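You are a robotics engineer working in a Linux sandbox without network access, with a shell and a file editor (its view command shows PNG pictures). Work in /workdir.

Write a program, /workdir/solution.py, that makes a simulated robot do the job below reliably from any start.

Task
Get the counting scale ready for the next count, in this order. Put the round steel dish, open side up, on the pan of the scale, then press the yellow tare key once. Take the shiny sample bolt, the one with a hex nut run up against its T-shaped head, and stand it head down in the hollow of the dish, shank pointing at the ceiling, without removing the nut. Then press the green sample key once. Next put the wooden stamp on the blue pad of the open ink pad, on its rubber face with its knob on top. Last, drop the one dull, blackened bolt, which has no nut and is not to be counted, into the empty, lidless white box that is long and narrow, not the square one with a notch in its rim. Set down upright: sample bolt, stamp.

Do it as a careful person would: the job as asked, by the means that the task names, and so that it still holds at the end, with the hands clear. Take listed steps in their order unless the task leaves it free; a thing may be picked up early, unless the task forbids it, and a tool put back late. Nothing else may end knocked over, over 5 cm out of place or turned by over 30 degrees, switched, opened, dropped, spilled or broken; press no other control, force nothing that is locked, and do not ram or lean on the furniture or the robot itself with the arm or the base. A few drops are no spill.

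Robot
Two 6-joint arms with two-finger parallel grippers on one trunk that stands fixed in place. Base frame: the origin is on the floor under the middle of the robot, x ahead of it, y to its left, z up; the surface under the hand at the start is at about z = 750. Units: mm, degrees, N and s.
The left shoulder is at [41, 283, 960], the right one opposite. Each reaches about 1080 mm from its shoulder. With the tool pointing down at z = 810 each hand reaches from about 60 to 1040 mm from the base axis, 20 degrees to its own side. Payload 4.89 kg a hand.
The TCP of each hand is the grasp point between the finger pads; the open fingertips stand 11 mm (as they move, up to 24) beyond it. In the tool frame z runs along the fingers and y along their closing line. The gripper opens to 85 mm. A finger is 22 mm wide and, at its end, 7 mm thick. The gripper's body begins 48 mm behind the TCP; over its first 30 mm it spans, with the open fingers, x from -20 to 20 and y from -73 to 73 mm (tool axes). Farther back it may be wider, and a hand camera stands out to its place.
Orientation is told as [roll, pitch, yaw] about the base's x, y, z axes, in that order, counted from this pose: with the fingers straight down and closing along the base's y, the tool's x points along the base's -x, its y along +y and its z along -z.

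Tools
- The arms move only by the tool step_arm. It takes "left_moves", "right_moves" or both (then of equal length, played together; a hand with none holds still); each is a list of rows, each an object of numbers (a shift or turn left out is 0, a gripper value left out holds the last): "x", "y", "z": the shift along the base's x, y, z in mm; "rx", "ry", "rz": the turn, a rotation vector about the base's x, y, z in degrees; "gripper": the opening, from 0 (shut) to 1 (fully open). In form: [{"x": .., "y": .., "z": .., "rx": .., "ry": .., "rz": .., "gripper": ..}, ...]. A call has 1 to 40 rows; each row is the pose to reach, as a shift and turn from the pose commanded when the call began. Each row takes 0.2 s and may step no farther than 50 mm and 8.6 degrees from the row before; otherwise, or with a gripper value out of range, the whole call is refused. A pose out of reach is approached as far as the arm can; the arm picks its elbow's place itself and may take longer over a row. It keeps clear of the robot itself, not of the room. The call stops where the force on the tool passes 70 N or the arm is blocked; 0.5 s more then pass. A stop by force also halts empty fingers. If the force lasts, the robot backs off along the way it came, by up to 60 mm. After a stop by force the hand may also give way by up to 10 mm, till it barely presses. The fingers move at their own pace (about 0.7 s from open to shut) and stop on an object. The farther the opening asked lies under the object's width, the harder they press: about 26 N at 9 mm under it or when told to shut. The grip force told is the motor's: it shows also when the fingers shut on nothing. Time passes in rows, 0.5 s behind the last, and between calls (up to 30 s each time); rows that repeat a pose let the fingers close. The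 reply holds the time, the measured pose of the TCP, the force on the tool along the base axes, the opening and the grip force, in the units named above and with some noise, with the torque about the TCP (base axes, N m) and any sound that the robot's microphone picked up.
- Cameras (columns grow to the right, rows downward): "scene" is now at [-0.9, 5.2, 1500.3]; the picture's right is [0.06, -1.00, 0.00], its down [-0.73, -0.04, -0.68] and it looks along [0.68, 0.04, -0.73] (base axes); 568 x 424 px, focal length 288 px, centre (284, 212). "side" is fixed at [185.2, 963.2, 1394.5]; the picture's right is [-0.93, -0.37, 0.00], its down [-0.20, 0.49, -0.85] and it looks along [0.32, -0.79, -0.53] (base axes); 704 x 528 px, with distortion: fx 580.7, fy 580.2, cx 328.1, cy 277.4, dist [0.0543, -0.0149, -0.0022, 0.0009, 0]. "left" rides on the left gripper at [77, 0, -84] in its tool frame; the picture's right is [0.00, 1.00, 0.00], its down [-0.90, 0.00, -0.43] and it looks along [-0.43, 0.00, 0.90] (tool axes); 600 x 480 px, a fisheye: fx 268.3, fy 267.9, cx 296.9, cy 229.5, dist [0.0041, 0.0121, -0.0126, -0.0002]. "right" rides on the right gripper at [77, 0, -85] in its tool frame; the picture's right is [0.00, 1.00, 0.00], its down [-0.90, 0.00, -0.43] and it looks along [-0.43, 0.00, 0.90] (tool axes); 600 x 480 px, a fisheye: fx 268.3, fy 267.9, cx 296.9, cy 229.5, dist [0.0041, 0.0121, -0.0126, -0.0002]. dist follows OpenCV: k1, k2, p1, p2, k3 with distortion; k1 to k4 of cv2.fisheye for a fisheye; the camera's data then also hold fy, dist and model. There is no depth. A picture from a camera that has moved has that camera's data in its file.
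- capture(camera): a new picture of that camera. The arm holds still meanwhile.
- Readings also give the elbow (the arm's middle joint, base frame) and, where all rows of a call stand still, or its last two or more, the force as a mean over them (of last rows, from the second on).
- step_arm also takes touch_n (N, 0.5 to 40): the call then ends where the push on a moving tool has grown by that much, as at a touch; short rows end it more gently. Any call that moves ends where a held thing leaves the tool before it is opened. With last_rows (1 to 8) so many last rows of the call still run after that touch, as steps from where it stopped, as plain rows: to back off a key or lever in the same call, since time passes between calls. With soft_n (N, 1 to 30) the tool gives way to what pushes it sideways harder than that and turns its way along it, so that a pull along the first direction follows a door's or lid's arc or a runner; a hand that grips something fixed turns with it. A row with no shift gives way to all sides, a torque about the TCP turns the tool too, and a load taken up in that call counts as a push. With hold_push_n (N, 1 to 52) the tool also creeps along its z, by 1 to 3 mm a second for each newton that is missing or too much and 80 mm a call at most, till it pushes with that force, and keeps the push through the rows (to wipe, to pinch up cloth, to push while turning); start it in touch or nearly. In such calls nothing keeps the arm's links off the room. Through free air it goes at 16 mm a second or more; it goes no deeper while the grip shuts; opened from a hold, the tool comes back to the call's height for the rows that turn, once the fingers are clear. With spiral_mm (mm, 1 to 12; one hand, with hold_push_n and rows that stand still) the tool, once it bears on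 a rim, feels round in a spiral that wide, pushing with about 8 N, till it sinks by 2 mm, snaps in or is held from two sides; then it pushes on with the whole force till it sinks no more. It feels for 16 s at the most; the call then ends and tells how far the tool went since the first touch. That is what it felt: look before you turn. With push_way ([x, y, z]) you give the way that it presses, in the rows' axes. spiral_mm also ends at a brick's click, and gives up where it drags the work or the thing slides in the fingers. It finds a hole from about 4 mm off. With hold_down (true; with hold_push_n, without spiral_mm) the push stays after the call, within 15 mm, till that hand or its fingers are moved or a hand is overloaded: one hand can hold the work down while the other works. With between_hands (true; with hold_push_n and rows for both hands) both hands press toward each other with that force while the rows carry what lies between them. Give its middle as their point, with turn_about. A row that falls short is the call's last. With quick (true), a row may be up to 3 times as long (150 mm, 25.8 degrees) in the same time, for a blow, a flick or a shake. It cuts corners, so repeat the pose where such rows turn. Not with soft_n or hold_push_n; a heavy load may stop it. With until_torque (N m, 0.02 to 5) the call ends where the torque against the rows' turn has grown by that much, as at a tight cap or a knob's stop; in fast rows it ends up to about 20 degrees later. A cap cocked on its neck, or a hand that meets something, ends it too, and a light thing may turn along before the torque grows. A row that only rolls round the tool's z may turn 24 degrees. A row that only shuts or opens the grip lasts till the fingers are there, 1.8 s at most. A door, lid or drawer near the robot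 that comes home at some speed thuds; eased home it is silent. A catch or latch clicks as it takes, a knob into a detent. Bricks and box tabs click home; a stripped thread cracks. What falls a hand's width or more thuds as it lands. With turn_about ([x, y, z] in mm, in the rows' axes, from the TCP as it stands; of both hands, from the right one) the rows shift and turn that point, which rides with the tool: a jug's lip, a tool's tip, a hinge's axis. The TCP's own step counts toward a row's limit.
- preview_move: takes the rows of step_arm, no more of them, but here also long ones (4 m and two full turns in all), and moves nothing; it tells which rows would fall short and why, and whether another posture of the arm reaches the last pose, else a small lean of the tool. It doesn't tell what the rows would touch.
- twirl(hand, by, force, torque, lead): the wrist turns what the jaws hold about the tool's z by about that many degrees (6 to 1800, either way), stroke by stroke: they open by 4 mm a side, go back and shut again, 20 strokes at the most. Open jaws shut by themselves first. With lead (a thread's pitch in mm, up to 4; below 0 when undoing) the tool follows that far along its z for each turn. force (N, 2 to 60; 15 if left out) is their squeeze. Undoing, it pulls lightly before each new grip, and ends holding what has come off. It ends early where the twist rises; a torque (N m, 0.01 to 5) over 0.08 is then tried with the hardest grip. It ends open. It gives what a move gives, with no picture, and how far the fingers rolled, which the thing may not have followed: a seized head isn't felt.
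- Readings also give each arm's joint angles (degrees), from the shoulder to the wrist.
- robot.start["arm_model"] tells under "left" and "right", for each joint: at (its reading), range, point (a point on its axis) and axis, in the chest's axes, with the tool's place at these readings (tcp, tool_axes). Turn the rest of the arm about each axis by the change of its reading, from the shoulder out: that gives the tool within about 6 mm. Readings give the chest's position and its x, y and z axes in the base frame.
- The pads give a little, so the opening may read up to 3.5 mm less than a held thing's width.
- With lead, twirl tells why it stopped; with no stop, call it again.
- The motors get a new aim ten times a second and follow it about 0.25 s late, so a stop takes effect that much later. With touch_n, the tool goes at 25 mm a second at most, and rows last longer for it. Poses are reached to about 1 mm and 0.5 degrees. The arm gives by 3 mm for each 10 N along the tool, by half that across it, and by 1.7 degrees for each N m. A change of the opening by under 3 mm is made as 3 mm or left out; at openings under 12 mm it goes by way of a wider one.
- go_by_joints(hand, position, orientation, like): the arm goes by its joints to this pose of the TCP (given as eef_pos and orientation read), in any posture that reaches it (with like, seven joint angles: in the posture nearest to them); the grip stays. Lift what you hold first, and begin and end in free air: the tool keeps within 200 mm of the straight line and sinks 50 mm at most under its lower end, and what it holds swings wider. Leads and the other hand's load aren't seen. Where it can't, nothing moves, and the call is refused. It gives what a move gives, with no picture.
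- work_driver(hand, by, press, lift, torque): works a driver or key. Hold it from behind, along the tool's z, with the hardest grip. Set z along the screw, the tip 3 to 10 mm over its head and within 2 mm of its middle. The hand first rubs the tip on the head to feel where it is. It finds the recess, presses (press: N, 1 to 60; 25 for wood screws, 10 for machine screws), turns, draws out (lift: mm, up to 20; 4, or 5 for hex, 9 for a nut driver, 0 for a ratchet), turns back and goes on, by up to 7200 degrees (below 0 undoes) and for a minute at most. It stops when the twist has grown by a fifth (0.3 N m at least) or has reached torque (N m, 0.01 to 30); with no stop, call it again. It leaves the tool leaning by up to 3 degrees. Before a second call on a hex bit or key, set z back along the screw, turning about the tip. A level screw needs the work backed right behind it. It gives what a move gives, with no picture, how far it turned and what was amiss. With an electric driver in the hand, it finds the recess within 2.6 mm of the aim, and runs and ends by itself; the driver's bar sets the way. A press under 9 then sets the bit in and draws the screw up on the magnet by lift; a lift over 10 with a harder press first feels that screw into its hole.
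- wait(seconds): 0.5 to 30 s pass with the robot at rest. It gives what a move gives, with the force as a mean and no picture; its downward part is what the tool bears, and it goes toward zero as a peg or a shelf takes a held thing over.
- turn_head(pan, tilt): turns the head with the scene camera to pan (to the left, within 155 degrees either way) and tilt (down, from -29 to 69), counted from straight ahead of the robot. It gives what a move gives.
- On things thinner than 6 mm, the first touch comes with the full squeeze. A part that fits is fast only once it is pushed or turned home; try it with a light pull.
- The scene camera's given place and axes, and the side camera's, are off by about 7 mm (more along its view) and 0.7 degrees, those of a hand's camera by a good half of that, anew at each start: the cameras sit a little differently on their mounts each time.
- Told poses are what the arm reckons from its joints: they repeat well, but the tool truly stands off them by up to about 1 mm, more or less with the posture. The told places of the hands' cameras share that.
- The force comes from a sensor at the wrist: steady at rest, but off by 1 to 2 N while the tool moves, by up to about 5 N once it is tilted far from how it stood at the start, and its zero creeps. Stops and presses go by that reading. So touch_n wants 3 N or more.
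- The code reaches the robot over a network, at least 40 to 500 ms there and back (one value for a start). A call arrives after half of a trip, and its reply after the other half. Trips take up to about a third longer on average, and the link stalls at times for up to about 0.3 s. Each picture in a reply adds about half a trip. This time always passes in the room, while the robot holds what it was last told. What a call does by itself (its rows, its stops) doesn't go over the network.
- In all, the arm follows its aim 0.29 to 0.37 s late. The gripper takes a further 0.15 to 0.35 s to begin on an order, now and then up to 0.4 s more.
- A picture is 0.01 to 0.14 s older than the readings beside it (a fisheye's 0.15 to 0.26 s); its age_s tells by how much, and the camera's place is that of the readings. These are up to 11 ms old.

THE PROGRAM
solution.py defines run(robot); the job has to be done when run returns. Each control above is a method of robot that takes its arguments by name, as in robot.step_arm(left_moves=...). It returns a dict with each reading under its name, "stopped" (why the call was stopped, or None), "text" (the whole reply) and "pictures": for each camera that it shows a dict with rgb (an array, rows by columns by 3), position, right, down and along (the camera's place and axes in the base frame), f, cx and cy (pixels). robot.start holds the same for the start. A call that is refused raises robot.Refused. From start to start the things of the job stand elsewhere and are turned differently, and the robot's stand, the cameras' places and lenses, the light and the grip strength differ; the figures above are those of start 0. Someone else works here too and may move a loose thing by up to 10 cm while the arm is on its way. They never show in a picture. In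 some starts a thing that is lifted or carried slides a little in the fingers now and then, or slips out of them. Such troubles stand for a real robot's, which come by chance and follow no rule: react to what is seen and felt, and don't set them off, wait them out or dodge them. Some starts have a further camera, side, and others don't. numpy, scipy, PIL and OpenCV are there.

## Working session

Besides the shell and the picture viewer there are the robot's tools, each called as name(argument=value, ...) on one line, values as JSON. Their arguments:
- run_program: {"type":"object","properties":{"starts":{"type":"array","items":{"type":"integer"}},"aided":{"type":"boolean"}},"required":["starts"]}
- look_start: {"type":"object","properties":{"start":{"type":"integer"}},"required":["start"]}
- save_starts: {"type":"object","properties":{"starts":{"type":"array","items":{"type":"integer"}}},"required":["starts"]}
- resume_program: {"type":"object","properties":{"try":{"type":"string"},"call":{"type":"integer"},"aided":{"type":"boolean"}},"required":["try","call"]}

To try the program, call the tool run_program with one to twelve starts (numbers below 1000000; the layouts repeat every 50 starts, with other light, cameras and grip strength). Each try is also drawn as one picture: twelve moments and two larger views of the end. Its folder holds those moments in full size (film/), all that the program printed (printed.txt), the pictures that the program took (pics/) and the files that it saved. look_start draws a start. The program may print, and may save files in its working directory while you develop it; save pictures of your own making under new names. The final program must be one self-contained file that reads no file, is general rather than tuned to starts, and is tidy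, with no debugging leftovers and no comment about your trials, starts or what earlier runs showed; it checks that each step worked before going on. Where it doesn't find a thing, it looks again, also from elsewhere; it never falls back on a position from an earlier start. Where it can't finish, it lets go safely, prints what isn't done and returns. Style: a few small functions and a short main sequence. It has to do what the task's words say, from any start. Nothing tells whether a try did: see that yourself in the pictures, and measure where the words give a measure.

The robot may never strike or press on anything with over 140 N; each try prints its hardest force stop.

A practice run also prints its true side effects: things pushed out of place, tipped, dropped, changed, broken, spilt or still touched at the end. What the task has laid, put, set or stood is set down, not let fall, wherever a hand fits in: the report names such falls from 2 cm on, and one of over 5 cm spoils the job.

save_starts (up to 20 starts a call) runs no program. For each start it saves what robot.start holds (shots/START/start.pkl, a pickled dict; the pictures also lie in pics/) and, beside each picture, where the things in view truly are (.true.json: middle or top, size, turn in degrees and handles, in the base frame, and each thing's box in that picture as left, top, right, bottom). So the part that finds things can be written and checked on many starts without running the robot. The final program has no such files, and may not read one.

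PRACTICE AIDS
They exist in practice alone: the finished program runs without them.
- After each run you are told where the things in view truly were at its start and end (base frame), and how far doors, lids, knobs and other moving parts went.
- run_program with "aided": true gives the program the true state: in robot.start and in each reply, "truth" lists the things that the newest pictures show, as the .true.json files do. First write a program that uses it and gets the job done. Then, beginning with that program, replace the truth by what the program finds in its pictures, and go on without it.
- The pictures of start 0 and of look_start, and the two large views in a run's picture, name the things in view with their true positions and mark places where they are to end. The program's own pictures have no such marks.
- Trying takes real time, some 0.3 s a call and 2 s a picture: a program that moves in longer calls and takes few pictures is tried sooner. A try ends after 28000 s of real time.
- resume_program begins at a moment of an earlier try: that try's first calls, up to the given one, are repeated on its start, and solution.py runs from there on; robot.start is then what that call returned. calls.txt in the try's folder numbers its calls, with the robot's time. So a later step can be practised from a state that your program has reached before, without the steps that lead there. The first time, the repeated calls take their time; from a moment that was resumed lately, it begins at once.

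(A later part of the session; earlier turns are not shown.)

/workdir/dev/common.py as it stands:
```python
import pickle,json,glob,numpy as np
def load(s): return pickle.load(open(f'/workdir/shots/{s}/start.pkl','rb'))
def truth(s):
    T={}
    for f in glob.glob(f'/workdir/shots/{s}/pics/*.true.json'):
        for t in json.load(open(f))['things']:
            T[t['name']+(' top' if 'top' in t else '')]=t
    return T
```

```bash
cd /workdir/dev; python3 -c "
from common import *
for s in range(40):
    d=load(s); p=d['pictures']
    print(s,d['left_eef_pos'],d['left_orientation'],d['right_eef_pos'],d['right_orientation'],d['chest position'],d['head pan, tilt'],p['scene']['position'],p['scene']['f'],p['scene'].get('model'),p['scene']['rgb'].shape,p['left']['f'],p['left'].get('model'),p['left']['rgb'].shape,'side' in p)
"
```

```text
0 [577.9, 214.2, 1154.0] [0.0, 0.0, 0.0] [615.3, -181.0, 1107.7] [0.0, 0.0, 0.0] [0.0, -0.1, 960.0] [3.5, 47.0] [-9.0000e-01  5.2000e+00  1.5003e+03] 288.2 None (424, 568, 3) 268.3 fisheye (480, 600, 3) True
1 [575.0, 281.4, 1084.7] [0.0, 0.0, 0.0] [525.0, -197.5, 1097.6] [0.0, 0.0, -0.1] [-0.2, 0.1, 960.0] [2.5, 50.9] [  -4.7    3.5 1494.6] 295.2 None (424, 568, 3) 268.3 fisheye (480, 600, 3) True
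2 [641.3, 325.6, 1087.3] [0.0, 0.0, 0.0] [530.0, -181.0, 1140.5] [0.0, 0.0, 0.0] [0.1, -0.1, 959.9] [-2.3, 52.6] [  -6.5   -3.2 1492.2] 283.2 None (424, 568, 3) 268.3 fisheye (480, 600, 3) True
3 [520.5, 208.2, 1138.4] [0.0, 0.0, 0.0] [536.7, -163.4, 1137.7] [0.1, -0.1, -0.1] [-0.0, -0.1, 960.0] [-1.9, 48.6] [  -2.3   -2.8 1497.9] 277.4 None (424, 568, 3) 268.3 fisheye (480, 600, 3) True
4 [566.9, 247.7, 1146.3] [0.0, 0.0, 0.0] [529.1, -185.5, 1150.4] [0.0, 0.0, 0.0] [-0.2, 0.1, 959.9] [10.6, 50.4] [  -5.6   15.1 1495.2] 255.9 None (424, 568, 3) 268.3 fisheye (480, 600, 3) True
5 [533.8, 274.1, 1146.8] [0.0, 0.1, 0.0] [510.9, -230.0, 1121.4] [0.1, 0.0, 0.0] [-0.1, 0.0, 960.0] [6.7, 49.9] [  -4.2    9.5 1496. ] 222.7 None (424, 568, 3) 268.3 fisheye (480, 600, 3) True
6 [499.4, 254.5, 1130.1] [0.0, 0.0, 0.0] [537.1, -157.2, 1089.7] [0.1, 0.0, 0.0] [-0.1, 0.3, 959.9] [14.5, 46.6] [  -3.1   21.5 1500.8] 219.9 None (424, 568, 3) 268.3 fisheye (480, 600, 3) True
7 [457.2, 325.2, 1154.6] [0.0, -0.1, 0.1] [470.1, -62.1, 1163.3] [0.0, 0.0, 0.0] [-0.3, -0.1, 959.9] [6.8, 54.4] [  -9.     9.2 1489.8] 246.4 None (424, 568, 3) 268.3 fisheye (480, 600, 3) True
8 [573.7, 326.1, 1110.9] [-0.1, 0.1, 0.0] [529.9, -182.5, 1142.5] [0.0, 0.0, 0.0] [-0.1, 0.1, 960.0] [3.5, 46.6] [-5.0000e-01  5.2000e+00  1.5009e+03] 281.9 None (424, 568, 3) 268.3 fisheye (480, 600, 3) True
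9 [487.6, 277.0, 1115.8] [0.0, -0.1, 0.1] [548.2, -117.7, 1104.5] [0.0, 0.0, 0.0] [-0.0, -0.0, 959.9] [14.9, 47.5] [  -4.1   21.9 1499.6] 246.7 None (424, 568, 3) 268.3 fisheye (480, 600, 3) True
10 [510.0, 233.5, 1122.4] [-0.1, 0.0, 0.1] [543.6, -135.8, 1149.9] [0.0, 0.0, 0.0] [0.0, 0.0, 959.8] [4.3, 51.7] [  -5.8    6.  1493.4] 289.2 None (424, 568, 3) 268.3 fisheye (480, 600, 3) True
11 [637.6, 329.0, 1129.6] [0.0, 0.0, 0.0] [520.4, -208.8, 1115.3] [0.1, -0.1, 0.0] [0.1, -0.0, 960.1] [-5.1, 53.6] [  -7.9   -7.  1490.9] 214.7 None (424, 568, 3) 268.3 fisheye (480, 600, 3) True
12 [521.5, 204.4, 1134.1] [0.0, 0.1, -0.1] [516.5, -216.1, 1078.7] [0.0, 0.2, -0.1] [0.1, 0.1, 959.9] [-7.7, 46.8] [-1.3000e+00 -1.1400e+01  1.5006e+03] 217.7 None (424, 568, 3) 268.3 fisheye (480, 600, 3) True
13 [583.5, 330.0, 1166.0] [0.0, 0.0, 0.0] [525.0, -197.0, 1146.7] [0.1, 0.1, -0.1] [0.2, 0.1, 959.9] [9.0, 47.6] [  -2.3   13.3 1499.4] 213.6 None (424, 568, 3) 268.3 fisheye (480, 600, 3) True
14 [529.0, 185.0, 1165.6] [0.0, 0.0, 0.0] [539.1, -252.9, 1163.0] [0.0, 0.0, -0.1] [-0.1, -0.1, 959.9] [-7.6, 50.4] [  -1.7  -11.2 1491.4] 266.3 None (424, 568, 3) 268.3 fisheye (480, 600, 3) True
15 [589.9, 356.1, 1168.2] [0.0, 0.0, -0.1] [542.6, -139.5, 1061.9] [0.0, 0.0, 0.0] [-0.0, 0.1, 960.0] [14.6, 48.3] [  -4.7   21.1 1498.4] 244.9 None (424, 568, 3) 268.3 fisheye (480, 600, 3) True
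16 [564.8, 270.5, 1169.4] [0.0, 0.0, 0.1] [577.1, -230.0, 1074.3] [0.0, 0.0, 0.0] [-0.1, 0.0, 960.0] [7.5, 44.4] [8.0000e-01 1.1400e+01 1.5042e+03] 281.9 None (424, 568, 3) 268.3 fisheye (480, 600, 3) True
17 [579.1, 291.9, 1114.4] [0.0, 0.0, 0.0] [508.2, -237.2, 1089.3] [0.0, 0.0, 0.0] [-0.0, 0.1, 959.9] [0.7, 48.2] [-1.9000e+00  1.0000e+00  1.4984e+03] 240.2 None (424, 568, 3) 268.3 fisheye (480, 600, 3) True
18 [572.4, 229.3, 1132.6] [0.0, 0.0, 0.0] [585.0, -217.5, 1133.7] [0.0, 0.0, 0.0] [0.1, -0.0, 960.1] [7.5, 52.3] [  -6.9   10.4 1492.6] 291.0 None (424, 568, 3) 268.3 fisheye (480, 600, 3) True
19 [655.4, 358.9, 1102.1] [-0.1, -0.1, 0.1] [559.9, -261.3, 1080.0] [-0.1, 0.1, 0.0] [0.1, -0.0, 960.1] [0.9, 50.7] [-4.5000e+00  1.3000e+00  1.4949e+03] 267.2 None (424, 568, 3) 268.3 fisheye (480, 600, 3) True
20 [636.3, 338.4, 1064.9] [-0.1, 0.1, 0.0] [580.9, -148.1, 1121.6] [0.0, 0.0, 0.0] [-0.1, 0.0, 960.0] [4.3, 50.4] [  -4.4    6.2 1495.4] 242.1 None (424, 568, 3) 268.3 fisheye (480, 600, 3) True
21 [527.6, 189.0, 1103.3] [0.0, 0.0, 0.0] [574.3, -255.8, 1166.3] [0.0, 0.0, 0.0] [-0.0, 0.1, 959.9] [-17.8, 48.8] [  -6.6  -25.5 1497.6] 220.3 None (424, 568, 3) 268.3 fisheye (480, 600, 3) True
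22 [565.2, 360.6, 1166.4] [0.0, 0.1, 0.0] [548.3, -115.9, 1096.3] [0.1, -0.1, -0.1] [0.0, -0.2, 960.0] [0.3, 47.8] [-1.600e+00  5.000e-01  1.499e+03] 222.8 None (424, 568, 3) 268.3 fisheye (480, 600, 3) True
23 [583.2, 278.6, 1098.3] [0.0, 0.0, 0.0] [615.2, -282.7, 1061.9] [0.0, 0.0, 0.0] [0.1, -0.0, 960.1] [0.2, 41.4] [4.2000e+00 3.0000e-01 1.5089e+03] 242.6 None (424, 568, 3) 268.3 fisheye (480, 600, 3) True
24 [538.4, 298.4, 1078.6] [0.0, 0.0, 0.0] [526.5, -192.5, 1120.5] [0.1, 0.0, -0.1] [0.1, 0.0, 960.0] [6.5, 49.5] [  -3.8    9.4 1496.6] 274.7 None (424, 568, 3) 268.3 fisheye (480, 600, 3) True
25 [560.5, 297.8, 1134.3] [-0.1, 0.0, -0.1] [519.2, -212.5, 1138.8] [0.0, -0.1, 0.0] [0.1, 0.0, 959.9] [3.4, 42.2] [   3.4    5.2 1507.6] 243.2 None (424, 568, 3) 268.3 fisheye (480, 600, 3) True
26 [511.0, 229.6, 1081.3] [0.0, 0.0, 0.0] [536.3, -161.8, 1094.5] [0.1, -0.1, 0.0] [-0.1, -0.1, 959.9] [3.7, 46.6] [-6.0000e-01  5.6000e+00  1.5007e+03] 236.5 None (424, 568, 3) 268.3 fisheye (480, 600, 3) True
27 [548.3, 368.2, 1071.2] [0.0, 0.0, 0.0] [553.2, -90.1, 1065.6] [0.1, 0.0, 0.0] [0.0, -0.1, 960.0] [0.4, 50.5] [-4.2000e+00  6.0000e-01  1.4952e+03] 216.6 None (424, 568, 3) 268.3 fisheye (480, 600, 3) True
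28 [613.4, 346.6, 1165.9] [0.0, 0.0, 0.0] [536.2, -163.9, 1088.5] [0.1, -0.1, -0.1] [0.0, -0.0, 960.1] [9.6, 44.9] [-1.0000e-01  1.4500e+01  1.5034e+03] 244.2 None (424, 568, 3) 268.3 fisheye (480, 600, 3) True
29 [473.8, 408.7, 1078.5] [0.0, 0.0, 0.0] [551.0, -102.7, 1107.1] [0.0, 0.0, 0.0] [0.0, 0.0, 959.9] [14.5, 48.2] [  -4.7   21.  1498.5] 254.5 None (424, 568, 3) 268.3 fisheye (480, 600, 3) True
30 [480.1, 289.3, 1166.4] [0.0, 0.1, 0.0] [550.2, -106.3, 1139.9] [0.0, 0.0, 0.0] [-0.0, 0.0, 960.0] [10.6, 48.8] [  -4.    15.4 1497.5] 284.9 None (424, 568, 3) 268.3 fisheye (480, 600, 3) True
31 [561.4, 258.2, 1081.8] [0.0, 0.0, 0.0] [540.9, -146.6, 1144.7] [0.0, 0.0, 0.0] [-0.0, 0.0, 960.2] [-3.6, 46.7] [-7.0000e-01 -5.3000e+00  1.5006e+03] 279.0 None (424, 568, 3) 268.3 fisheye (480, 600, 3) True
32 [497.2, 259.2, 1152.9] [0.0, 0.1, 0.0] [528.1, -189.9, 1138.3] [0.1, -0.1, 0.0] [-0.1, 0.1, 960.1] [3.8, 47.0] [-1.0000e+00  5.6000e+00  1.5003e+03] 286.8 None (424, 568, 3) 268.3 fisheye (480, 600, 3) True
33 [504.1, 245.5, 1114.4] [0.0, 0.0, 0.0] [535.5, -164.2, 1133.9] [0.0, 0.0, 0.1] [-0.1, 0.2, 960.1] [2.6, 52.6] [  -6.6    3.7 1492.2] 262.6 None (424, 568, 3) 268.3 fisheye (480, 600, 3) True
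34 [610.2, 306.1, 1113.8] [0.0, 0.0, 0.0] [525.5, -195.1, 1108.2] [0.0, -0.1, 0.0] [0.0, -0.1, 960.0] [-3.9, 53.2] [  -7.3   -5.3 1491.3] 271.2 None (424, 568, 3) 268.3 fisheye (480, 600, 3) True
35 [542.1, 323.6, 1105.9] [0.0, 0.0, 0.0] [531.8, -176.7, 1168.3] [0.0, 0.0, 0.0] [0.0, -0.1, 960.1] [6.7, 53.8] [  -8.4    9.2 1490.6] 251.2 None (424, 568, 3) 268.3 fisheye (480, 600, 3) True
36 [538.2, 314.5, 1089.5] [0.0, 0.0, 0.0] [470.9, -60.5, 1134.6] [0.0, -0.1, 0.0] [0.1, -0.2, 960.2] [18.0, 54.8] [ -12.8   23.7 1489.1] 214.3 None (424, 568, 3) 268.3 fisheye (480, 600, 3) True
37 [528.1, 187.2, 1127.1] [0.0, 0.0, -0.1] [610.2, -293.8, 1085.4] [-0.1, -0.1, 0.0] [-0.0, -0.1, 960.1] [-4.7, 51.8] [  -6.    -6.5 1493.3] 278.0 None (424, 568, 3) 268.3 fisheye (480, 600, 3) True
38 [652.4, 312.6, 1077.6] [0.0, 0.0, 0.0] [594.1, -184.2, 1131.7] [0.0, 0.0, 0.0] [-0.1, -0.1, 960.3] [1.3, 52.2] [  -6.1    1.8 1492.8] 277.3 None (424, 568, 3) 268.3 fisheye (480, 600, 3) True
39 [591.6, 301.4, 1110.5] [0.0, 0.0, 0.0] [548.7, -118.8, 1145.0] [0.0, -0.1, 0.0] [0.0, 0.2, 960.1] [1.7, 49.1] [  -2.8    2.5 1497.2] 289.5 None (424, 568, 3) 268.3 fisheye (480, 600, 3) True
```

```bash
cd /workdir/dev; python3 -c "
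from common import *
seen={}
for s in range(40):
    for n,t in truth(s).items():
        if n in('ink pad','power key','clear key','t-bolt','hex nut','free end of the plastic sheet','dish top'):
            seen.setdefault(n,[]).append((s,t))
for n,l in seen.items():
    print(n,len(l))
    for s,t in l[:4]: print('  ',s,t)
"
python3 - <<'E'
import cv2,json
from PIL import Image
ims=[]
import numpy as np
for s in [0,1,2,3,4,8]:
    im=cv2.imread(f'/workdir/shots/{s}/pics/000_side.png'); ims.append(im)
cv2.imwrite('/workdir/dev/m0.png',np.vstack([np.hstack(ims[:2]),np.hstack(ims[2:4]),np.hstack(ims[4:])]))
ims=[]
for s in [0,1,2,3,4,8]:
    im=cv2.imread(f'/workdir/shots/{s}/pics/000_right.png'); ims.append(im)
cv2.imwrite('/workdir/dev/m1.png',np.vstack([np.hstack(ims[:3]),np.hstack(ims[3:])]))
E
```

```text
dish top 40
   0 {'name': 'dish', 'top': [341.0, 7.0, 764.0], 'size': [94.0, 94.0], 'yaw': -87.0}
   1 {'name': 'dish', 'top': [346.0, 25.0, 764.0], 'size': [94.0, 94.0], 'yaw': 93.0}
   2 {'name': 'dish', 'top': [373.0, 83.0, 764.0], 'size': [94.0, 94.0], 'yaw': 174.0}
   3 {'name': 'dish', 'top': [371.0, -17.0, 764.0], 'size': [94.0, 94.0], 'yaw': 93.0}
hex nut 13
   1 {'name': 'hex nut', 'centre': [520.0, -31.0, 759.0], 'size': [17.0, 20.0, 8.0], 'yaw': 90.0, 'tilt': 95, 'foot_top_z': [750.0, 768.0], 'box': [113, 136, 121, 149]}
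   3 {'name': 'hex nut', 'centre': [520.0, 19.0, 759.0], 'size': [17.0, 20.0, 8.0], 'yaw': 90.0, 'tilt': 95, 'foot_top_z': [750.0, 768.0], 'box': [187, 155, 194, 166]}
   5 {'name': 'hex nut', 'centre': [570.0, -31.0, 759.0], 'size': [17.0, 20.0, 8.0], 'yaw': 90.0, 'tilt': 95, 'foot_top_z': [750.0, 768.0], 'box': [138, 173, 145, 182]}
   7 {'name': 'hex nut', 'centre': [520.0, 69.0, 759.0], 'size': [17.0, 20.0, 8.0], 'yaw': 90.0, 'tilt': 95, 'foot_top_z': [750.0, 768.0]}
free end of the plastic sheet 12
   1 {'name': 'free end of the plastic sheet', 'centre': [754.0, 239.0, 752.0], 'corners': [[1004.0, 35.0, 751.0], [748.0, 592.0, 751.0], [609.0, 612.0, 750.0], [890.0, -76.0, 750.0]], 'top_z': 762.0, 'own_corners': [[609.0, 612.0, 750.0], [707.0, 33.0, 751.0], [981.0, -16.0, 750.0], [748.0, 592.0, 751.0]], 'lies_open': 1.0, 'box': [144, 174, 476, 332]}
   2 {'name': 'free end of the plastic sheet', 'centre': [754.0, 239.0, 752.0], 'corners': [[1004.0, 35.0, 751.0], [748.0, 593.0, 751.0], [609.0, 612.0, 750.0], [890.0, -75.0, 750.0]], 'top_z': 762.0, 'own_corners': [[609.0, 612.0, 750.0], [707.0, 33.0, 751.0], [981.0, -15.0, 750.0], [748.0, 593.0, 751.0]], 'lies_open': 1.0, 'box': [122, 135, 460, 304]}
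   4 {'name': 'free end of the plastic sheet', 'centre': [754.0, 289.0, 752.0], 'corners': [[1004.0, 85.0, 751.0], [748.0, 643.0, 751.0], [609.0, 662.0, 750.0], [890.0, -25.0, 750.0]], 'top_z': 762.0, 'own_corners': [[609.0, 662.0, 750.0], [707.0, 83.0, 751.0], [981.0, 35.0, 750.0], [748.0, 643.0, 751.0]], 'lies_open': 1.0, 'box': [197, 165, 484, 323]}
   8 {'name': 'free end of the plastic sheet', 'centre': [754.0, 289.0, 752.0], 'corners': [[1004.0, 85.0, 751.0], [748.0, 643.0, 751.0], [609.0, 662.0, 750.0], [890.0, -25.0, 750.0]], 'top_z': 762.0, 'own_corners': [[609.0, 662.0, 750.0], [707.0, 83.0, 751.0], [981.0, 35.0, 750.0], [748.0, 643.0, 751.0]], 'lies_open': 1.0, 'box': [151, 171, 470, 328]}
t-bolt 5
   2 {'name': 't-bolt', 'centre': [798.0, 325.0, 755.0], 'size': [57.0, 22.0, 10.0], 'yaw': -72.0, 'tilt': 0, 'foot_top_z': [750.0, 760.0], 'box': [279, 236, 312, 254]}
   19 {'name': 't-bolt', 'centre': [773.0, 328.0, 755.0], 'size': [57.0, 22.0, 10.0], 'yaw': 70.0, 'tilt': 0, 'foot_top_z': [750.0, 760.0], 'box': [265, 211, 297, 230]}
   20 {'name': 't-bolt', 'centre': [773.0, 435.0, 755.0], 'size': [57.0, 22.0, 10.0], 'yaw': 82.0, 'tilt': 0, 'foot_top_z': [750.0, 760.0], 'box': [337, 235, 371, 249]}
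   31 {'name': 't-bolt', 'centre': [773.0, 328.0, 755.0], 'size': [57.0, 22.0, 10.0], 'yaw': 70.0, 'tilt': 0, 'foot_top_z': [750.0, 760.0], 'box': [319, 265, 349, 282]}
clear key 13
   5 {'name': 'clear key', 'centre': [371.0, -377.0, 789.0], 'handles': [[371.0, -377.0, 792.0]], 'moves': 'slides', 'axis': [0.0, 0.0, -1.0], 'now': -0.0, 'shut_open': [0.0, 2.0], 'box': [20, 111, 29, 122]}
   6 {'name': 'clear key', 'centre': [321.0, -277.0, 789.0], 'handles': [[321.0, -277.0, 792.0]], 'moves': 'slides', 'axis': [0.0, 0.0, -1.0], 'now': -0.0, 'shut_open': [0.0, 2.0], 'box': [42, 94, 52, 107]}
   12 {'name': 'clear key', 'centre': [321.0, -327.0, 789.0], 'handles': [[321.0, -327.0, 792.0]], 'moves': 'slides', 'axis': [0.0, 0.0, -1.0], 'now': -0.0, 'shut_open': [0.0, 2.0], 'box': [43, 83, 54, 96]}
   13 {'name': 'clear key', 'centre': [321.0, -277.0, 789.0], 'handles': [[321.0, -277.0, 792.0]], 'moves': 'slides', 'axis': [0.0, 0.0, -1.0], 'now': -0.0, 'shut_open': [0.0, 2.0], 'box': [34, 67, 44, 80]}
power key 4
   5 {'name': 'power key', 'centre': [371.0, -403.0, 789.0], 'handles': [[371.0, -403.0, 792.0]], 'moves': 'slides', 'axis': [0.0, 0.0, -1.0], 'now': -0.0, 'shut_open': [0.0, 2.0], 'box': [16, 113, 24, 125]}
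   12 {'name': 'power key', 'centre': [321.0, -353.0, 789.0], 'handles': [[321.0, -353.0, 792.0]], 'moves': 'slides', 'axis': [0.0, 0.0, -1.0], 'now': -0.0, 'shut_open': [0.0, 2.0], 'box': [37, 86, 47, 100]}
   17 {'name': 'power key', 'centre': [321.0, -353.0, 789.0], 'handles': [[321.0, -353.0, 792.0]], 'moves': 'slides', 'axis': [0.0, 0.0, -1.0], 'now': -0.0, 'shut_open': [0.0, 2.0]}
   28 {'name': 'power key', 'centre': [371.0, -353.0, 789.0], 'handles': [[371.0, -353.0, 792.0]], 'moves': 'slides', 'axis': [0.0, 0.0, -1.0], 'now': -0.0, 'shut_open': [0.0, 2.0], 'box': [15, 85, 24, 98]}
ink pad 13
   7 {'name': 'ink pad', 'centre': [378.0, 410.0, 758.0], 'size': [110.0, 144.0, 16.0], 'yaw': 119.0, 'tilt': 0, 'foot_top_z': [750.0, 766.0], 'box': [299, 61, 389, 160]}
   9 {'name': 'ink pad', 'centre': [342.0, 363.0, 758.0], 'size': [110.0, 144.0, 16.0], 'yaw': 88.0, 'tilt': 0, 'foot_top_z': [750.0, 766.0], 'box': [310, 26, 397, 120]}
   10 {'name': 'ink pad', 'centre': [359.0, 188.0, 758.0], 'size': [110.0, 144.0, 16.0], 'yaw': 87.0, 'tilt': 0, 'foot_top_z': [750.0, 766.0], 'box': [224, 20, 303, 111]}
   21 {'name': 'ink pad', 'centre': [370.0, 270.0, 758.0], 'size': [110.0, 144.0, 16.0], 'yaw': 11.0, 'tilt': 0, 'foot_top_z': [750.0, 766.0], 'box': [296, 20, 399, 106]}
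```

View /workdir/dev/m0.png

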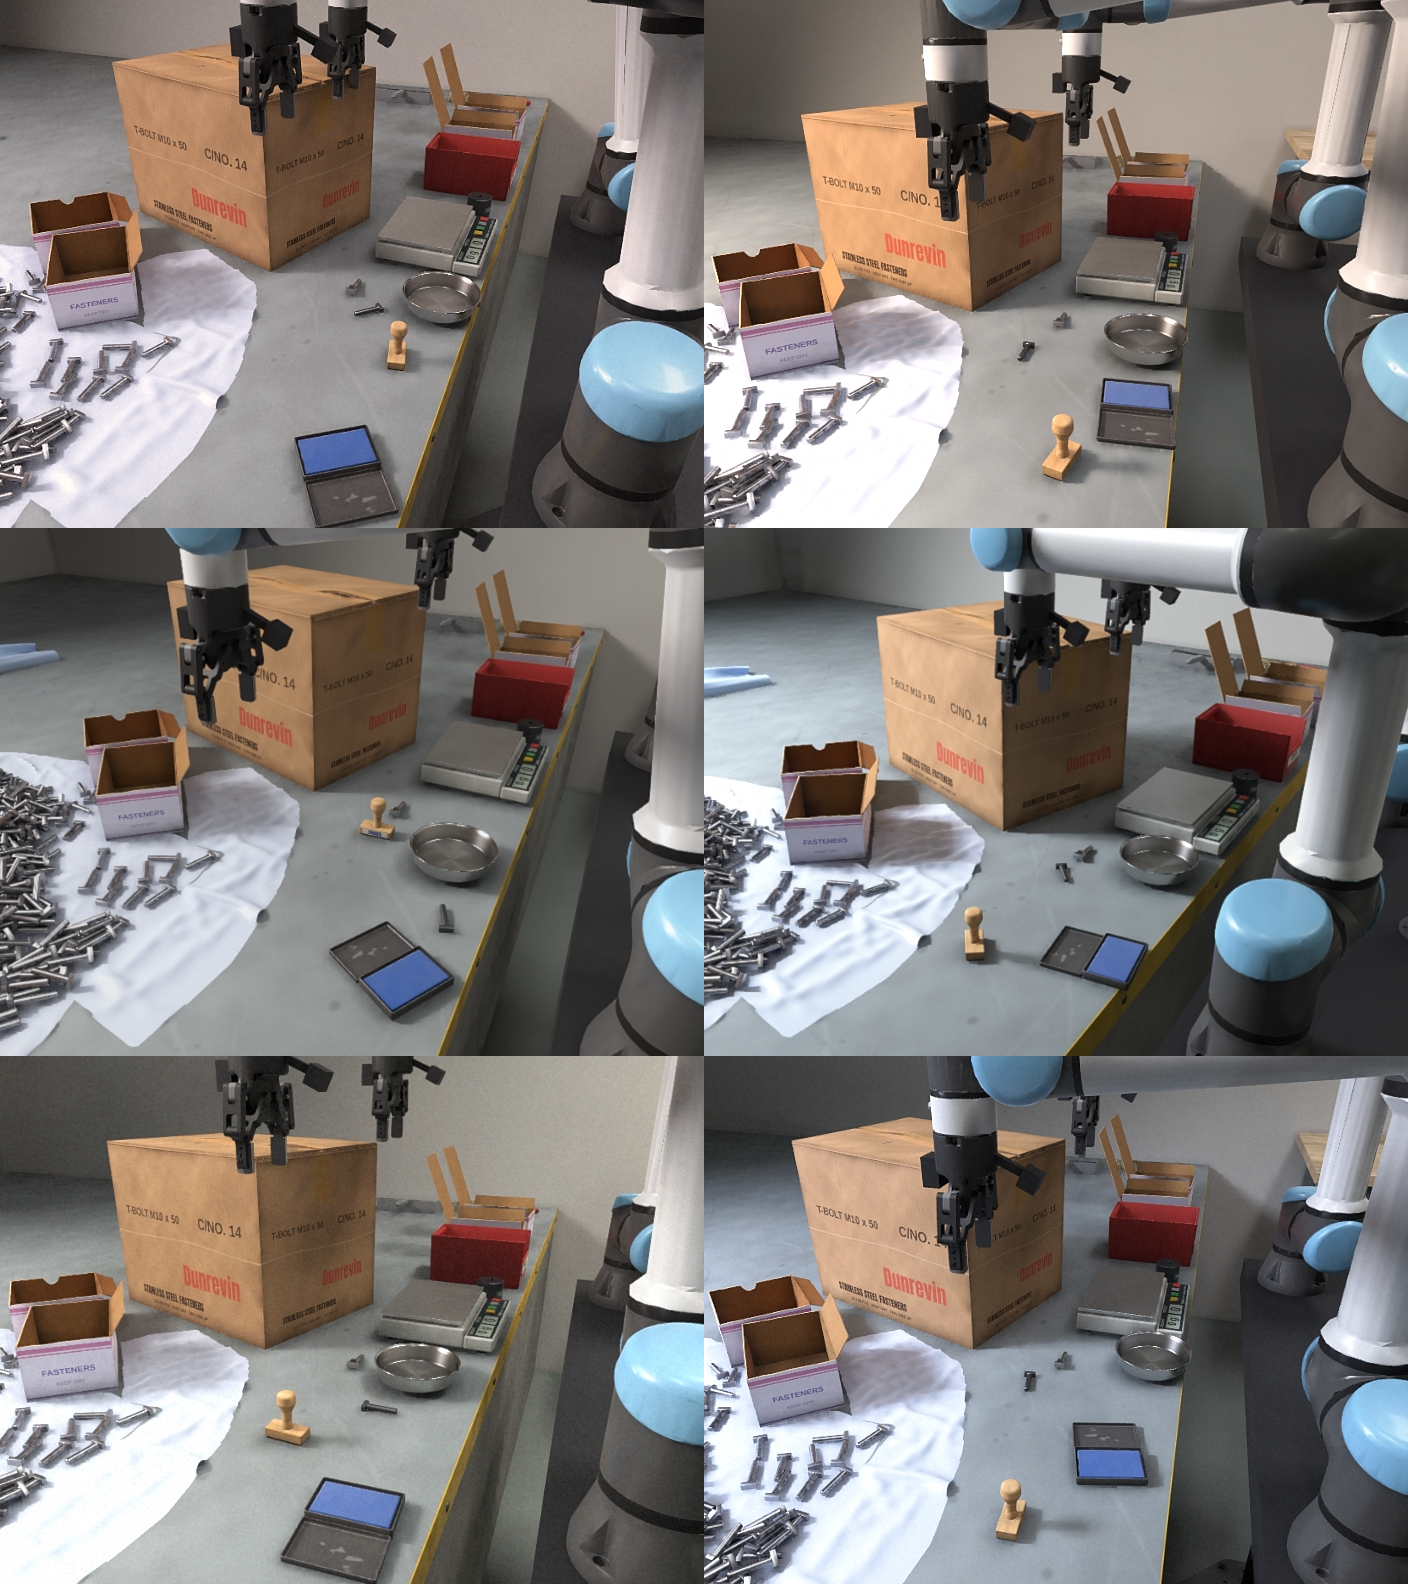

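View /workdir/dev/m1.png

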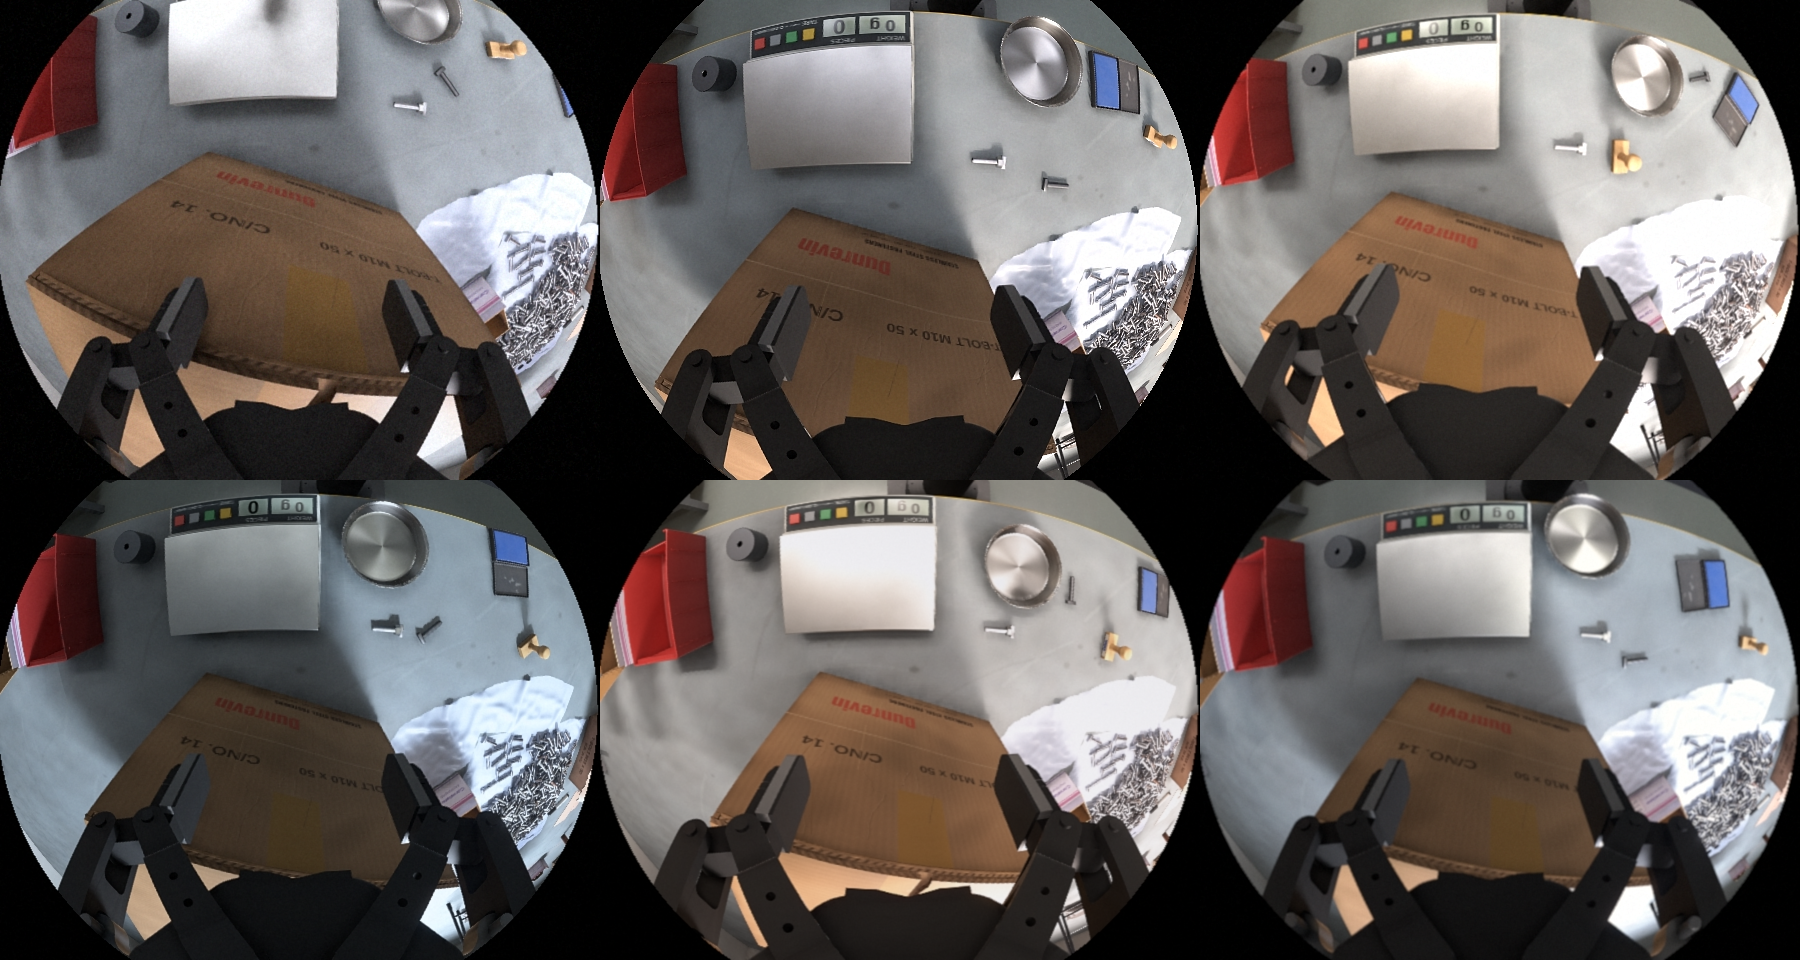

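```bash
cd /workdir; cat > dev/base.py <<'E'
import numpy as np, cv2, pickle
from scipy.spatial.transform import Rotation as Rot
DOWN=np.diag([-1.,1.,-1.])
def Rz(a): return Rot.from_euler('z',a,degrees=True).as_matrix()
def Ry(a): return Rot.from_euler('y',a,degrees=True).as_matrix()
def Rx(a): return Rot.from_euler('x',a,degrees=True).as_matrix()
class B:
    def __init__(s,robot): s.r=robot; s.last=robot.start; s.log=[]
    def pose(s,h):
        return np.array(s.last[h+'_eef_pos']), Rot.from_euler('xyz',s.last[h+'_orientation'],degrees=True).as_matrix()@DOWN
    def rows(s,h,p,R,g,step=40,turn=7):
        p0,R0=s.pose(h)
        d=np.array(p,float)-p0 if p is not None else np.zeros(3)
        w=Rot.from_matrix(R@R0.T).as_rotvec(degrees=True) if R is not None else np.zeros(3)
        n=max(1,int(np.ceil(max(np.linalg.norm(d)/step,np.linalg.norm(w)/turn))))
        out=[]
        for i in range(1,n+1):
            r=dict(zip(['x','y','z','rx','ry','rz'],map(float,np.r_[d,w]*i/n)))
            if g is not None: r['gripper']=g
            out.append(r)
        return out
    def move(s,h,p=None,R=None,g=None,step=40,turn=7,**k):
        s.last=s.r.step_arm(**{h+'_moves':s.rows(h,p,R,g,step,turn)},**k)
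        print(h,p,'->',s.last[h+'_eef_pos'],s.last[h+'_orientation'],s.last[h+'_width'],s.last[h+'_wrist_force'],s.last[h+'_joint angles'],s.last['stopped'],list(s.last.get('pictures',{})),s.last['clock'])
        return s.last
    def cap(s,c,name=None):
        r=s.r.capture(camera=c); 
        s.log.append((name,c,r)); return r
    def save(s): pickle.dump(s.log,open('log.pkl','wb'))
E
cat dev/base.py > solution.py; cat >> solution.py <<'E'
def run(robot):
    b=B(robot)
    r=b.move('right',[400,-250,1050],DOWN)
    print(r['text']); print(r.keys())
    r=b.cap('right'); print(r['text']); print(r.keys())
    b.move('right',[370,-280,900],DOWN); b.cap('right')
    b.move('right',[370,-280,1000],DOWN)
    b.move('right',[400,-250,1000],Rz(90)@DOWN)
    b.move('left',[400,7,1000],DOWN)
    b.move('left',[400,7,860],DOWN); b.cap('left')
    b.move('left',[540,7,860],DOWN); 
    b.move('left',[540,7,810],DOWN); b.cap('left')
    b.move('left',[500,73,830],DOWN); b.cap('left')
    b.move('left',[500,73,900],DOWN)
    b.move('left',[440,190,900],DOWN); b.cap('left')
    b.move('left',[440,431,900],DOWN); b.cap('left')
    b.move('left',[700,350,1000],DOWN); b.cap('left')
    b.move('left',[950,250,980],Ry(-10)@DOWN); b.cap('left'); b.cap('side'); b.cap('scene')
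    print(robot.preview_move(left_moves=[{'x':100,'z':-150}])['text'])
    b.save()
E
```

```text
(no output)
```

run_program(starts=[0], aided=true)

```text
start 0: the program ran to its end; ended at 33 s after 26 calls; force stops 0; side effects: none; picture: runs/003_start0/film.png
truly, at the start (base frame, mm): steel parts dish middle [341.0, 7.0, 771.0], turned -87.0 degrees; scale pan top [435.0, -250.0, 812.0], turned -90.0 degrees; tare key middle [321.0, -274.0, 789.0], slid to -0.0 (shut 0.0, open 2.0); sample bolt middle [520.0, 2.0, 757.0], turned 90.0 degrees; dish top [341.0, 7.0, 764.0], turned -87.0 degrees; sample key middle [321.0, -300.0, 789.0], slid to -0.0 (shut 0.0, open 2.0); rubber stamp middle [374.0, 190.0, 789.0], turned 103.0 degrees; ink pad top [390.0, 431.0, 764.0], turned 36.0 degrees; blackened t-bolt middle [466.0, 73.0, 755.0], turned 46.0 degrees; oblong lidless box middle [987.0, 226.0, 800.0], turned -139.0 degrees; shipping carton near flap middle [742.0, -190.0, 1113.0], turned to -0.0 degrees (shut 0.0, open 150.0); shipping carton right flap middle [858.0, -324.0, 1119.0], turned to -0.0 degrees (shut 0.0, open 150.0); shipping carton left flap middle [915.0, -149.0, 1119.0], turned to -0.0 degrees (shut 0.0, open 150.0); shipping carton middle [886.0, -237.0, 933.0], turned -108.0 degrees; scale pan middle [435.0, -250.0, 808.0], turned -90.0 degrees; counting scale middle [405.0, -250.0, 777.0], turned -90.0 degrees
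truly, at the end (base frame, mm): steel parts dish middle [341.0, 7.0, 771.0], turned -87.0 degrees; scale pan top [435.0, -250.0, 812.0], turned -90.0 degrees; tare key middle [321.0, -274.0, 789.0], slid to -0.0 (shut 0.0, open 2.0); sample bolt middle [520.0, 2.0, 757.0], turned 90.0 degrees; dish top [341.0, 7.0, 764.0], turned -87.0 degrees; sample key middle [321.0, -300.0, 789.0], slid to -0.0 (shut 0.0, open 2.0); rubber stamp middle [374.0, 190.0, 789.0], turned 103.0 degrees; ink pad top [390.0, 431.0, 764.0], turned 36.0 degrees; blackened t-bolt middle [466.0, 73.0, 755.0], turned 46.0 degrees; oblong lidless box middle [987.0, 226.0, 800.0], turned -139.0 degrees; oblong lidless box dust flap middle [923.0, 170.0, 869.0], turned to 124.0 degrees (shut 0.0, open 124.0); scale pan middle [435.0, -250.0, 808.0], turned -90.0 degrees; counting scale middle [405.0, -250.0, 777.0], turned -90.0 degrees; clear key middle [321.0, -327.0, 789.0], slid to -0.0 (shut 0.0, open 2.0); power key middle [321.0, -353.0, 789.0], slid to -0.0 (shut 0.0, open 2.0); t-bolt middle [1052.0, 356.0, 755.0], turned 107.0 degrees
truly, parts that move: tare key slides from 0 (shut) to 2 (open) mm: -0 at the start, -0 to -0 on the way, -0 at the end; sample key slides from 0 (shut) to 2 (open) mm: -0 at the start, -0 to -0 on the way, -0 at the end; shipping carton near flap turns from 0 (shut) to 150 (open) degrees: -0 at the start, -0 to -0 on the way, -0 at the end; shipping carton right flap turns from 0 (shut) to 150 (open) degrees: -0 at the start, -0 to -0 on the way, -0 at the end; shipping carton left flap turns from 0 (shut) to 150 (open) degrees: -0 at the start, -0 to -0 on the way, -0 at the end; clear key slides from 0 (shut) to 2 (open) mm: -0 at the start, -0 to -0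 on the way, -0 at the end; power key slides from 0 (shut) to 2 (open) mm: -0 at the start, -0 to -0 on the way, -0 at the end; oblong lidless box dust flap turns from 0 (shut) to 124 (open) degrees: 124 at the start, 124 to 124 on the way, 124 at the end
, 'text', 'clock', 'left_eef_pos', 'left_orientation', 'left_wrist_force', 'left_ft_torque', 'left_width', 'left_finger_force', 'left_joint angles', 'left_elbow', 'right_eef_pos', 'right_orientation', 'right_wrist_force', 'right_ft_torque', 'right_width', 'right_finger_force', 'right_joint angles', 'right_elbow', "right joints allow a turn about the tool's z of", 'chest position', 'chest axes', 'head pan, tilt', 'truth', 'pictures'])
taken
dict_keys(['stopped', 'text', 'taken', 'truth', 'pictures'])
right [370, -280, 900] -> [369.4, -280.0, 900.9] [0.1, 0.1, 0.0] 85.3 [-0.2, 0.1, 0.5] [1.0, -14.5, 0.0, 140.1, 125.6, 89.9, 1.0] None [] 4.2
right [370, -280, 1000] -> [369.7, -279.8, 1000.1] [0.0, 0.0, 0.0] 85.3 [-0.5, 0.0, 0.2] [1.1, -22.7, 0.0, 129.0, 106.3, 90.0, 1.1] None [] 6.0
right [400, -250, 1000] -> [400.6, -250.1, 999.8] [-0.3, 0.2, 90.2] 85.3 [-0.5, 0.4, 0.8] [6.0, -15.7, 0.0, 124.7, 109.3, 90.2, -84.1] None [] 9.5
left [400, 7, 1000] -> [399.5, 6.9, 1000.0] [0.0, -0.1, 0.0] 85.3 [-0.3, 0.3, 0.3] [36.1, 7.0, 0.0, 104.0, 111.0, 90.1, 36.1] None [] 12.2
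left [400, 7, 860] -> [400.2, 6.9, 860.3] [0.0, 0.0, 0.0] 85.3 [0.5, 0.5, 0.6] [36.0, 17.4, 0.0, 114.7, 132.1, 90.0, 36.0] None [] 13.9
left [540, 7, 860] -> [540.3, 7.4, 860.1] [0.0, 0.1, 0.0] 85.3 [-0.5, -0.1, 0.4] [28.4, 28.5, 0.0, 97.7, 126.1, 89.9, 28.4] None [] 16.0
left [540, 7, 810] -> [539.4, 6.7, 810.2] [0.0, 0.0, 0.0] 85.3 [0.0, 0.6, 0.4] [28.5, 32.8, 0.0, 99.8, 132.6, 90.0, 28.5] None [] 17.3
left [500, 73, 830] -> [500.4, 73.2, 829.8] [-0.2, -0.2, 0.0] 85.3 [0.3, 0.4, 0.0] [24.3, 23.2, 0.0, 112.2, 135.6, 89.9, 24.3] None [] 19.1
left [500, 73, 900] -> [500.0, 73.2, 899.8] [0.3, 0.2, 0.0] 85.3 [0.2, 0.3, -0.6] [24.5, 16.9, 0.0, 108.0, 124.7, 90.2, 24.5] None [] 20.9
left [440, 190, 900] -> [440.2, 189.4, 899.1] [-0.2, -0.1, -0.1] 85.3 [0.3, 0.0, 0.7] [13.6, 2.2, 0.0, 126.3, 128.5, 89.8, 13.5] None [] 22.6
left [440, 431, 900] -> [439.3, 431.3, 901.3] [-0.3, 0.0, -0.1] 85.3 [-0.4, -0.2, 0.0] [-22.6, -7.7, 0.0, 135.0, 127.3, 89.8, -22.7] None [] 25.2
left [700, 350, 1000] -> [700.7, 349.9, 999.6] [0.4, 0.0, 0.2] 85.3 [0.4, -0.1, 0.1] [-5.6, 21.5, 0.0, 85.4, 106.9, 90.4, -5.4] None [] 28.5
left [950, 250, 980] -> [950.0, 250.1, 979.4] [0.0, -9.9, 0.1] 85.3 [0.3, 0.6, 0.2] [2.4, 59.2, 0.0, 27.5, 96.5, 90.5, 2.5] None [] 31.4
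left hand would fall short: row 1 (row 1: joint 3 at its end (1 is at the shoulder); short by 100.0 mm and 0.0 degrees; no clear posture reaches the last pose from here)
```

```bash
cd /workdir/runs/003_start0; ls . pics film; head -c 2500 printed.txt; cat calls.txt | head -5; cd pics; python3 - <<'E'
import cv2,glob,numpy as np
fs=sorted(f for f in glob.glob('*.png') if not f.startswith('000'))
print(fs)
ims=[cv2.resize(cv2.imread(f),(600,480)) for f in fs]
while len(ims)%3: ims.append(ims[0]*0)
cv2.imwrite('/workdir/dev/m0.png',np.vstack([np.hstack(ims[i:i+3]) for i in range(0,9,3)]))
E
```

```text
.:
calls.txt
film
film.png
log.pkl
pics
printed.txt
solution.py

film:
00_0s.png
01_6s.png
02_6s.png
03_12s.png
04_17s.png
05_17s.png
06_23s.png
07_23s.png
08_28s.png
09_32s.png
10_32s.png
11_33s.png

pics:
000_left.json
000_left.png
000_right.json
000_right.png
000_scene.json
000_scene.png
000_side.json
000_side.png
002_right.json
002_right.png
004_right.json
004_right.png
011_left.json
011_left.png
015_left.json
015_left.png
017_left.json
017_left.png
021_left.json
021_left.png
023_left.json
023_left.png
026_left.json
026_left.png
028_left.json
028_left.png
029_side.json
029_side.png
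030_scene.json
030_scene.png
right [400, -250, 1050] -> [400.6, -250.0, 1049.4] [0.1, -0.1, 0.0] 85.3 [-0.5, 0.4, 0.4] [5.9, -17.7, 0.0, 118.6, 100.9, 89.9, 5.9] None [] 2.0
clock: 2.0
left_eef_pos: [578.1, 214.2, 1153.8]
left_orientation: [0.0, 0.0, 0.0]
left_wrist_force: [-0.1, 0.2, -0.2]
left_ft_torque: [-0.01, -0.02, 0.0]
left_width: 85.3
left_finger_force: 0.1
left_joint angles: [7.7, 6.6, 0.0, 81.4, 88.0, 90.0, 7.7]
left_elbow: [108.1, 405.8, 1381.6]
right_eef_pos: [400.6, -250.0, 1049.4]
right_orientation: [0.1, -0.1, 0.0]
right_wrist_force: [-0.5, 0.4, 0.4]
right_ft_torque: [-0.05, -0.05, 0.03]
right_width: 85.3
right_finger_force: 0.2
right_joint angles: [5.9, -17.7, 0.0, 118.6, 100.9, 89.9, 5.9]
right_elbow: [-70.1, -426.0, 1365.1]
right joints allow a turn about the tool's z of: [170.0, -180.0]
chest position: [0.1, -0.1, 960.0]
chest axes: [[1.0, -0.0001, -0.0002], [0.0001, 1.0, 0.0], [0.0002, 0.0, 1.0]]
head pan, tilt: [3.5, 47.0]
dict_keys(['stopped', 'text', 'clock', 'left_eef_pos', 'left_orientation', 'left_wrist_force', 'left_ft_torque', 'left_width', 'left_finger_force', 'left_joint angles', 'left_elbow', 'right_eef_pos', 'right_orientation', 'right_wrist_force', 'right_ft_torque', 'right_width', 'right_finger_force', 'right_joint angles', 'right_elbow', "right joints allow a turn about the tool's z of", 'chest position', 'chest axes', 'head pan, tilt', 'truth', 'pictures'])
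taken
dict_keys(['stopped', 'text', 'taken', 'truth', 'pictures'])
right [370, -280, 900] -> [369.4, -280.0, 900.9] [0.1, 0.1, 0.0] 85.3 [-0.2, 0.1, 0.5] [1.0, -14.5, 0.0, 140.1, 125.6, 89.9, 1.0] None [] 4.2
right [370, -280, 1000] -> [369.7, -279.8, 1000.1] [0.0, 0.0, 0.0] 85.3 [-0.5, 0.0, 0.2] [1.1, -22.7, 0.0, 129.0, 106.3, 90.0, 1.1] None [] 6.0
right [400, -250, 1000] -> [400.6, -250.1, 999.8] [-0.3, 0.2, 90.2] 85.3 [-0.5, 0.4, 0.8] [6.0, -15.7, 0.0, 124.7, 109.3, 90.2, -84.1] None [] 9.5
left [400, 7, 1000] -> [399.5, 6.9, 1000.0] [0.0, -0.1, 0.0] 85.3 [-0.3, 0.3, 0.3] [36.1, 7.0, 0.0, 104.0, 111.0, 90.1, 36.1] None [] 12.2
left [400, 7, 860] -> [400.2, 6.9, 860.3] [0.0, 0.0, 0.0] 85.3 [0.5, 0.5, 0.6] [36.0, 17.4, 0.0, 114.7, 132.1, 90.0, 36.0] None [] 13.9
left [540, 7, 860] -> [540.3, 7.4, 860.1] [0.0, 0.1, 0.0] 85.3 [-0.5, -0.1, 0.4] [28.4, 28.5, 0.0, 97.7, 126.1, 89.9, 28.4] None [] 16.0
left [540, 7, 810] -> [539.4, 6.7, 810.2] [0.0, 0.0, 0.0] 85.3 [0.0, 0.6, 0.4] [28.5, 32.8, 0.0, 99.8, 132.6, 90.0, 28.5] None [] 17.3
left [500, 73, 830] -> [500.4, 73.2, 829.8] [-0.2, -0.2, 0.0] 85.31 2.0 s step_arm
2 2.2 s capture
3 4.2 s step_arm
4 4.5 s capture
5 6.0 s step_arm
['002_right.png', '004_right.png', '011_left.png', '015_left.png', '017_left.png', '021_left.png', '023_left.png', '026_left.png', '028_left.png', '029_side.png', '030_scene.png']
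```

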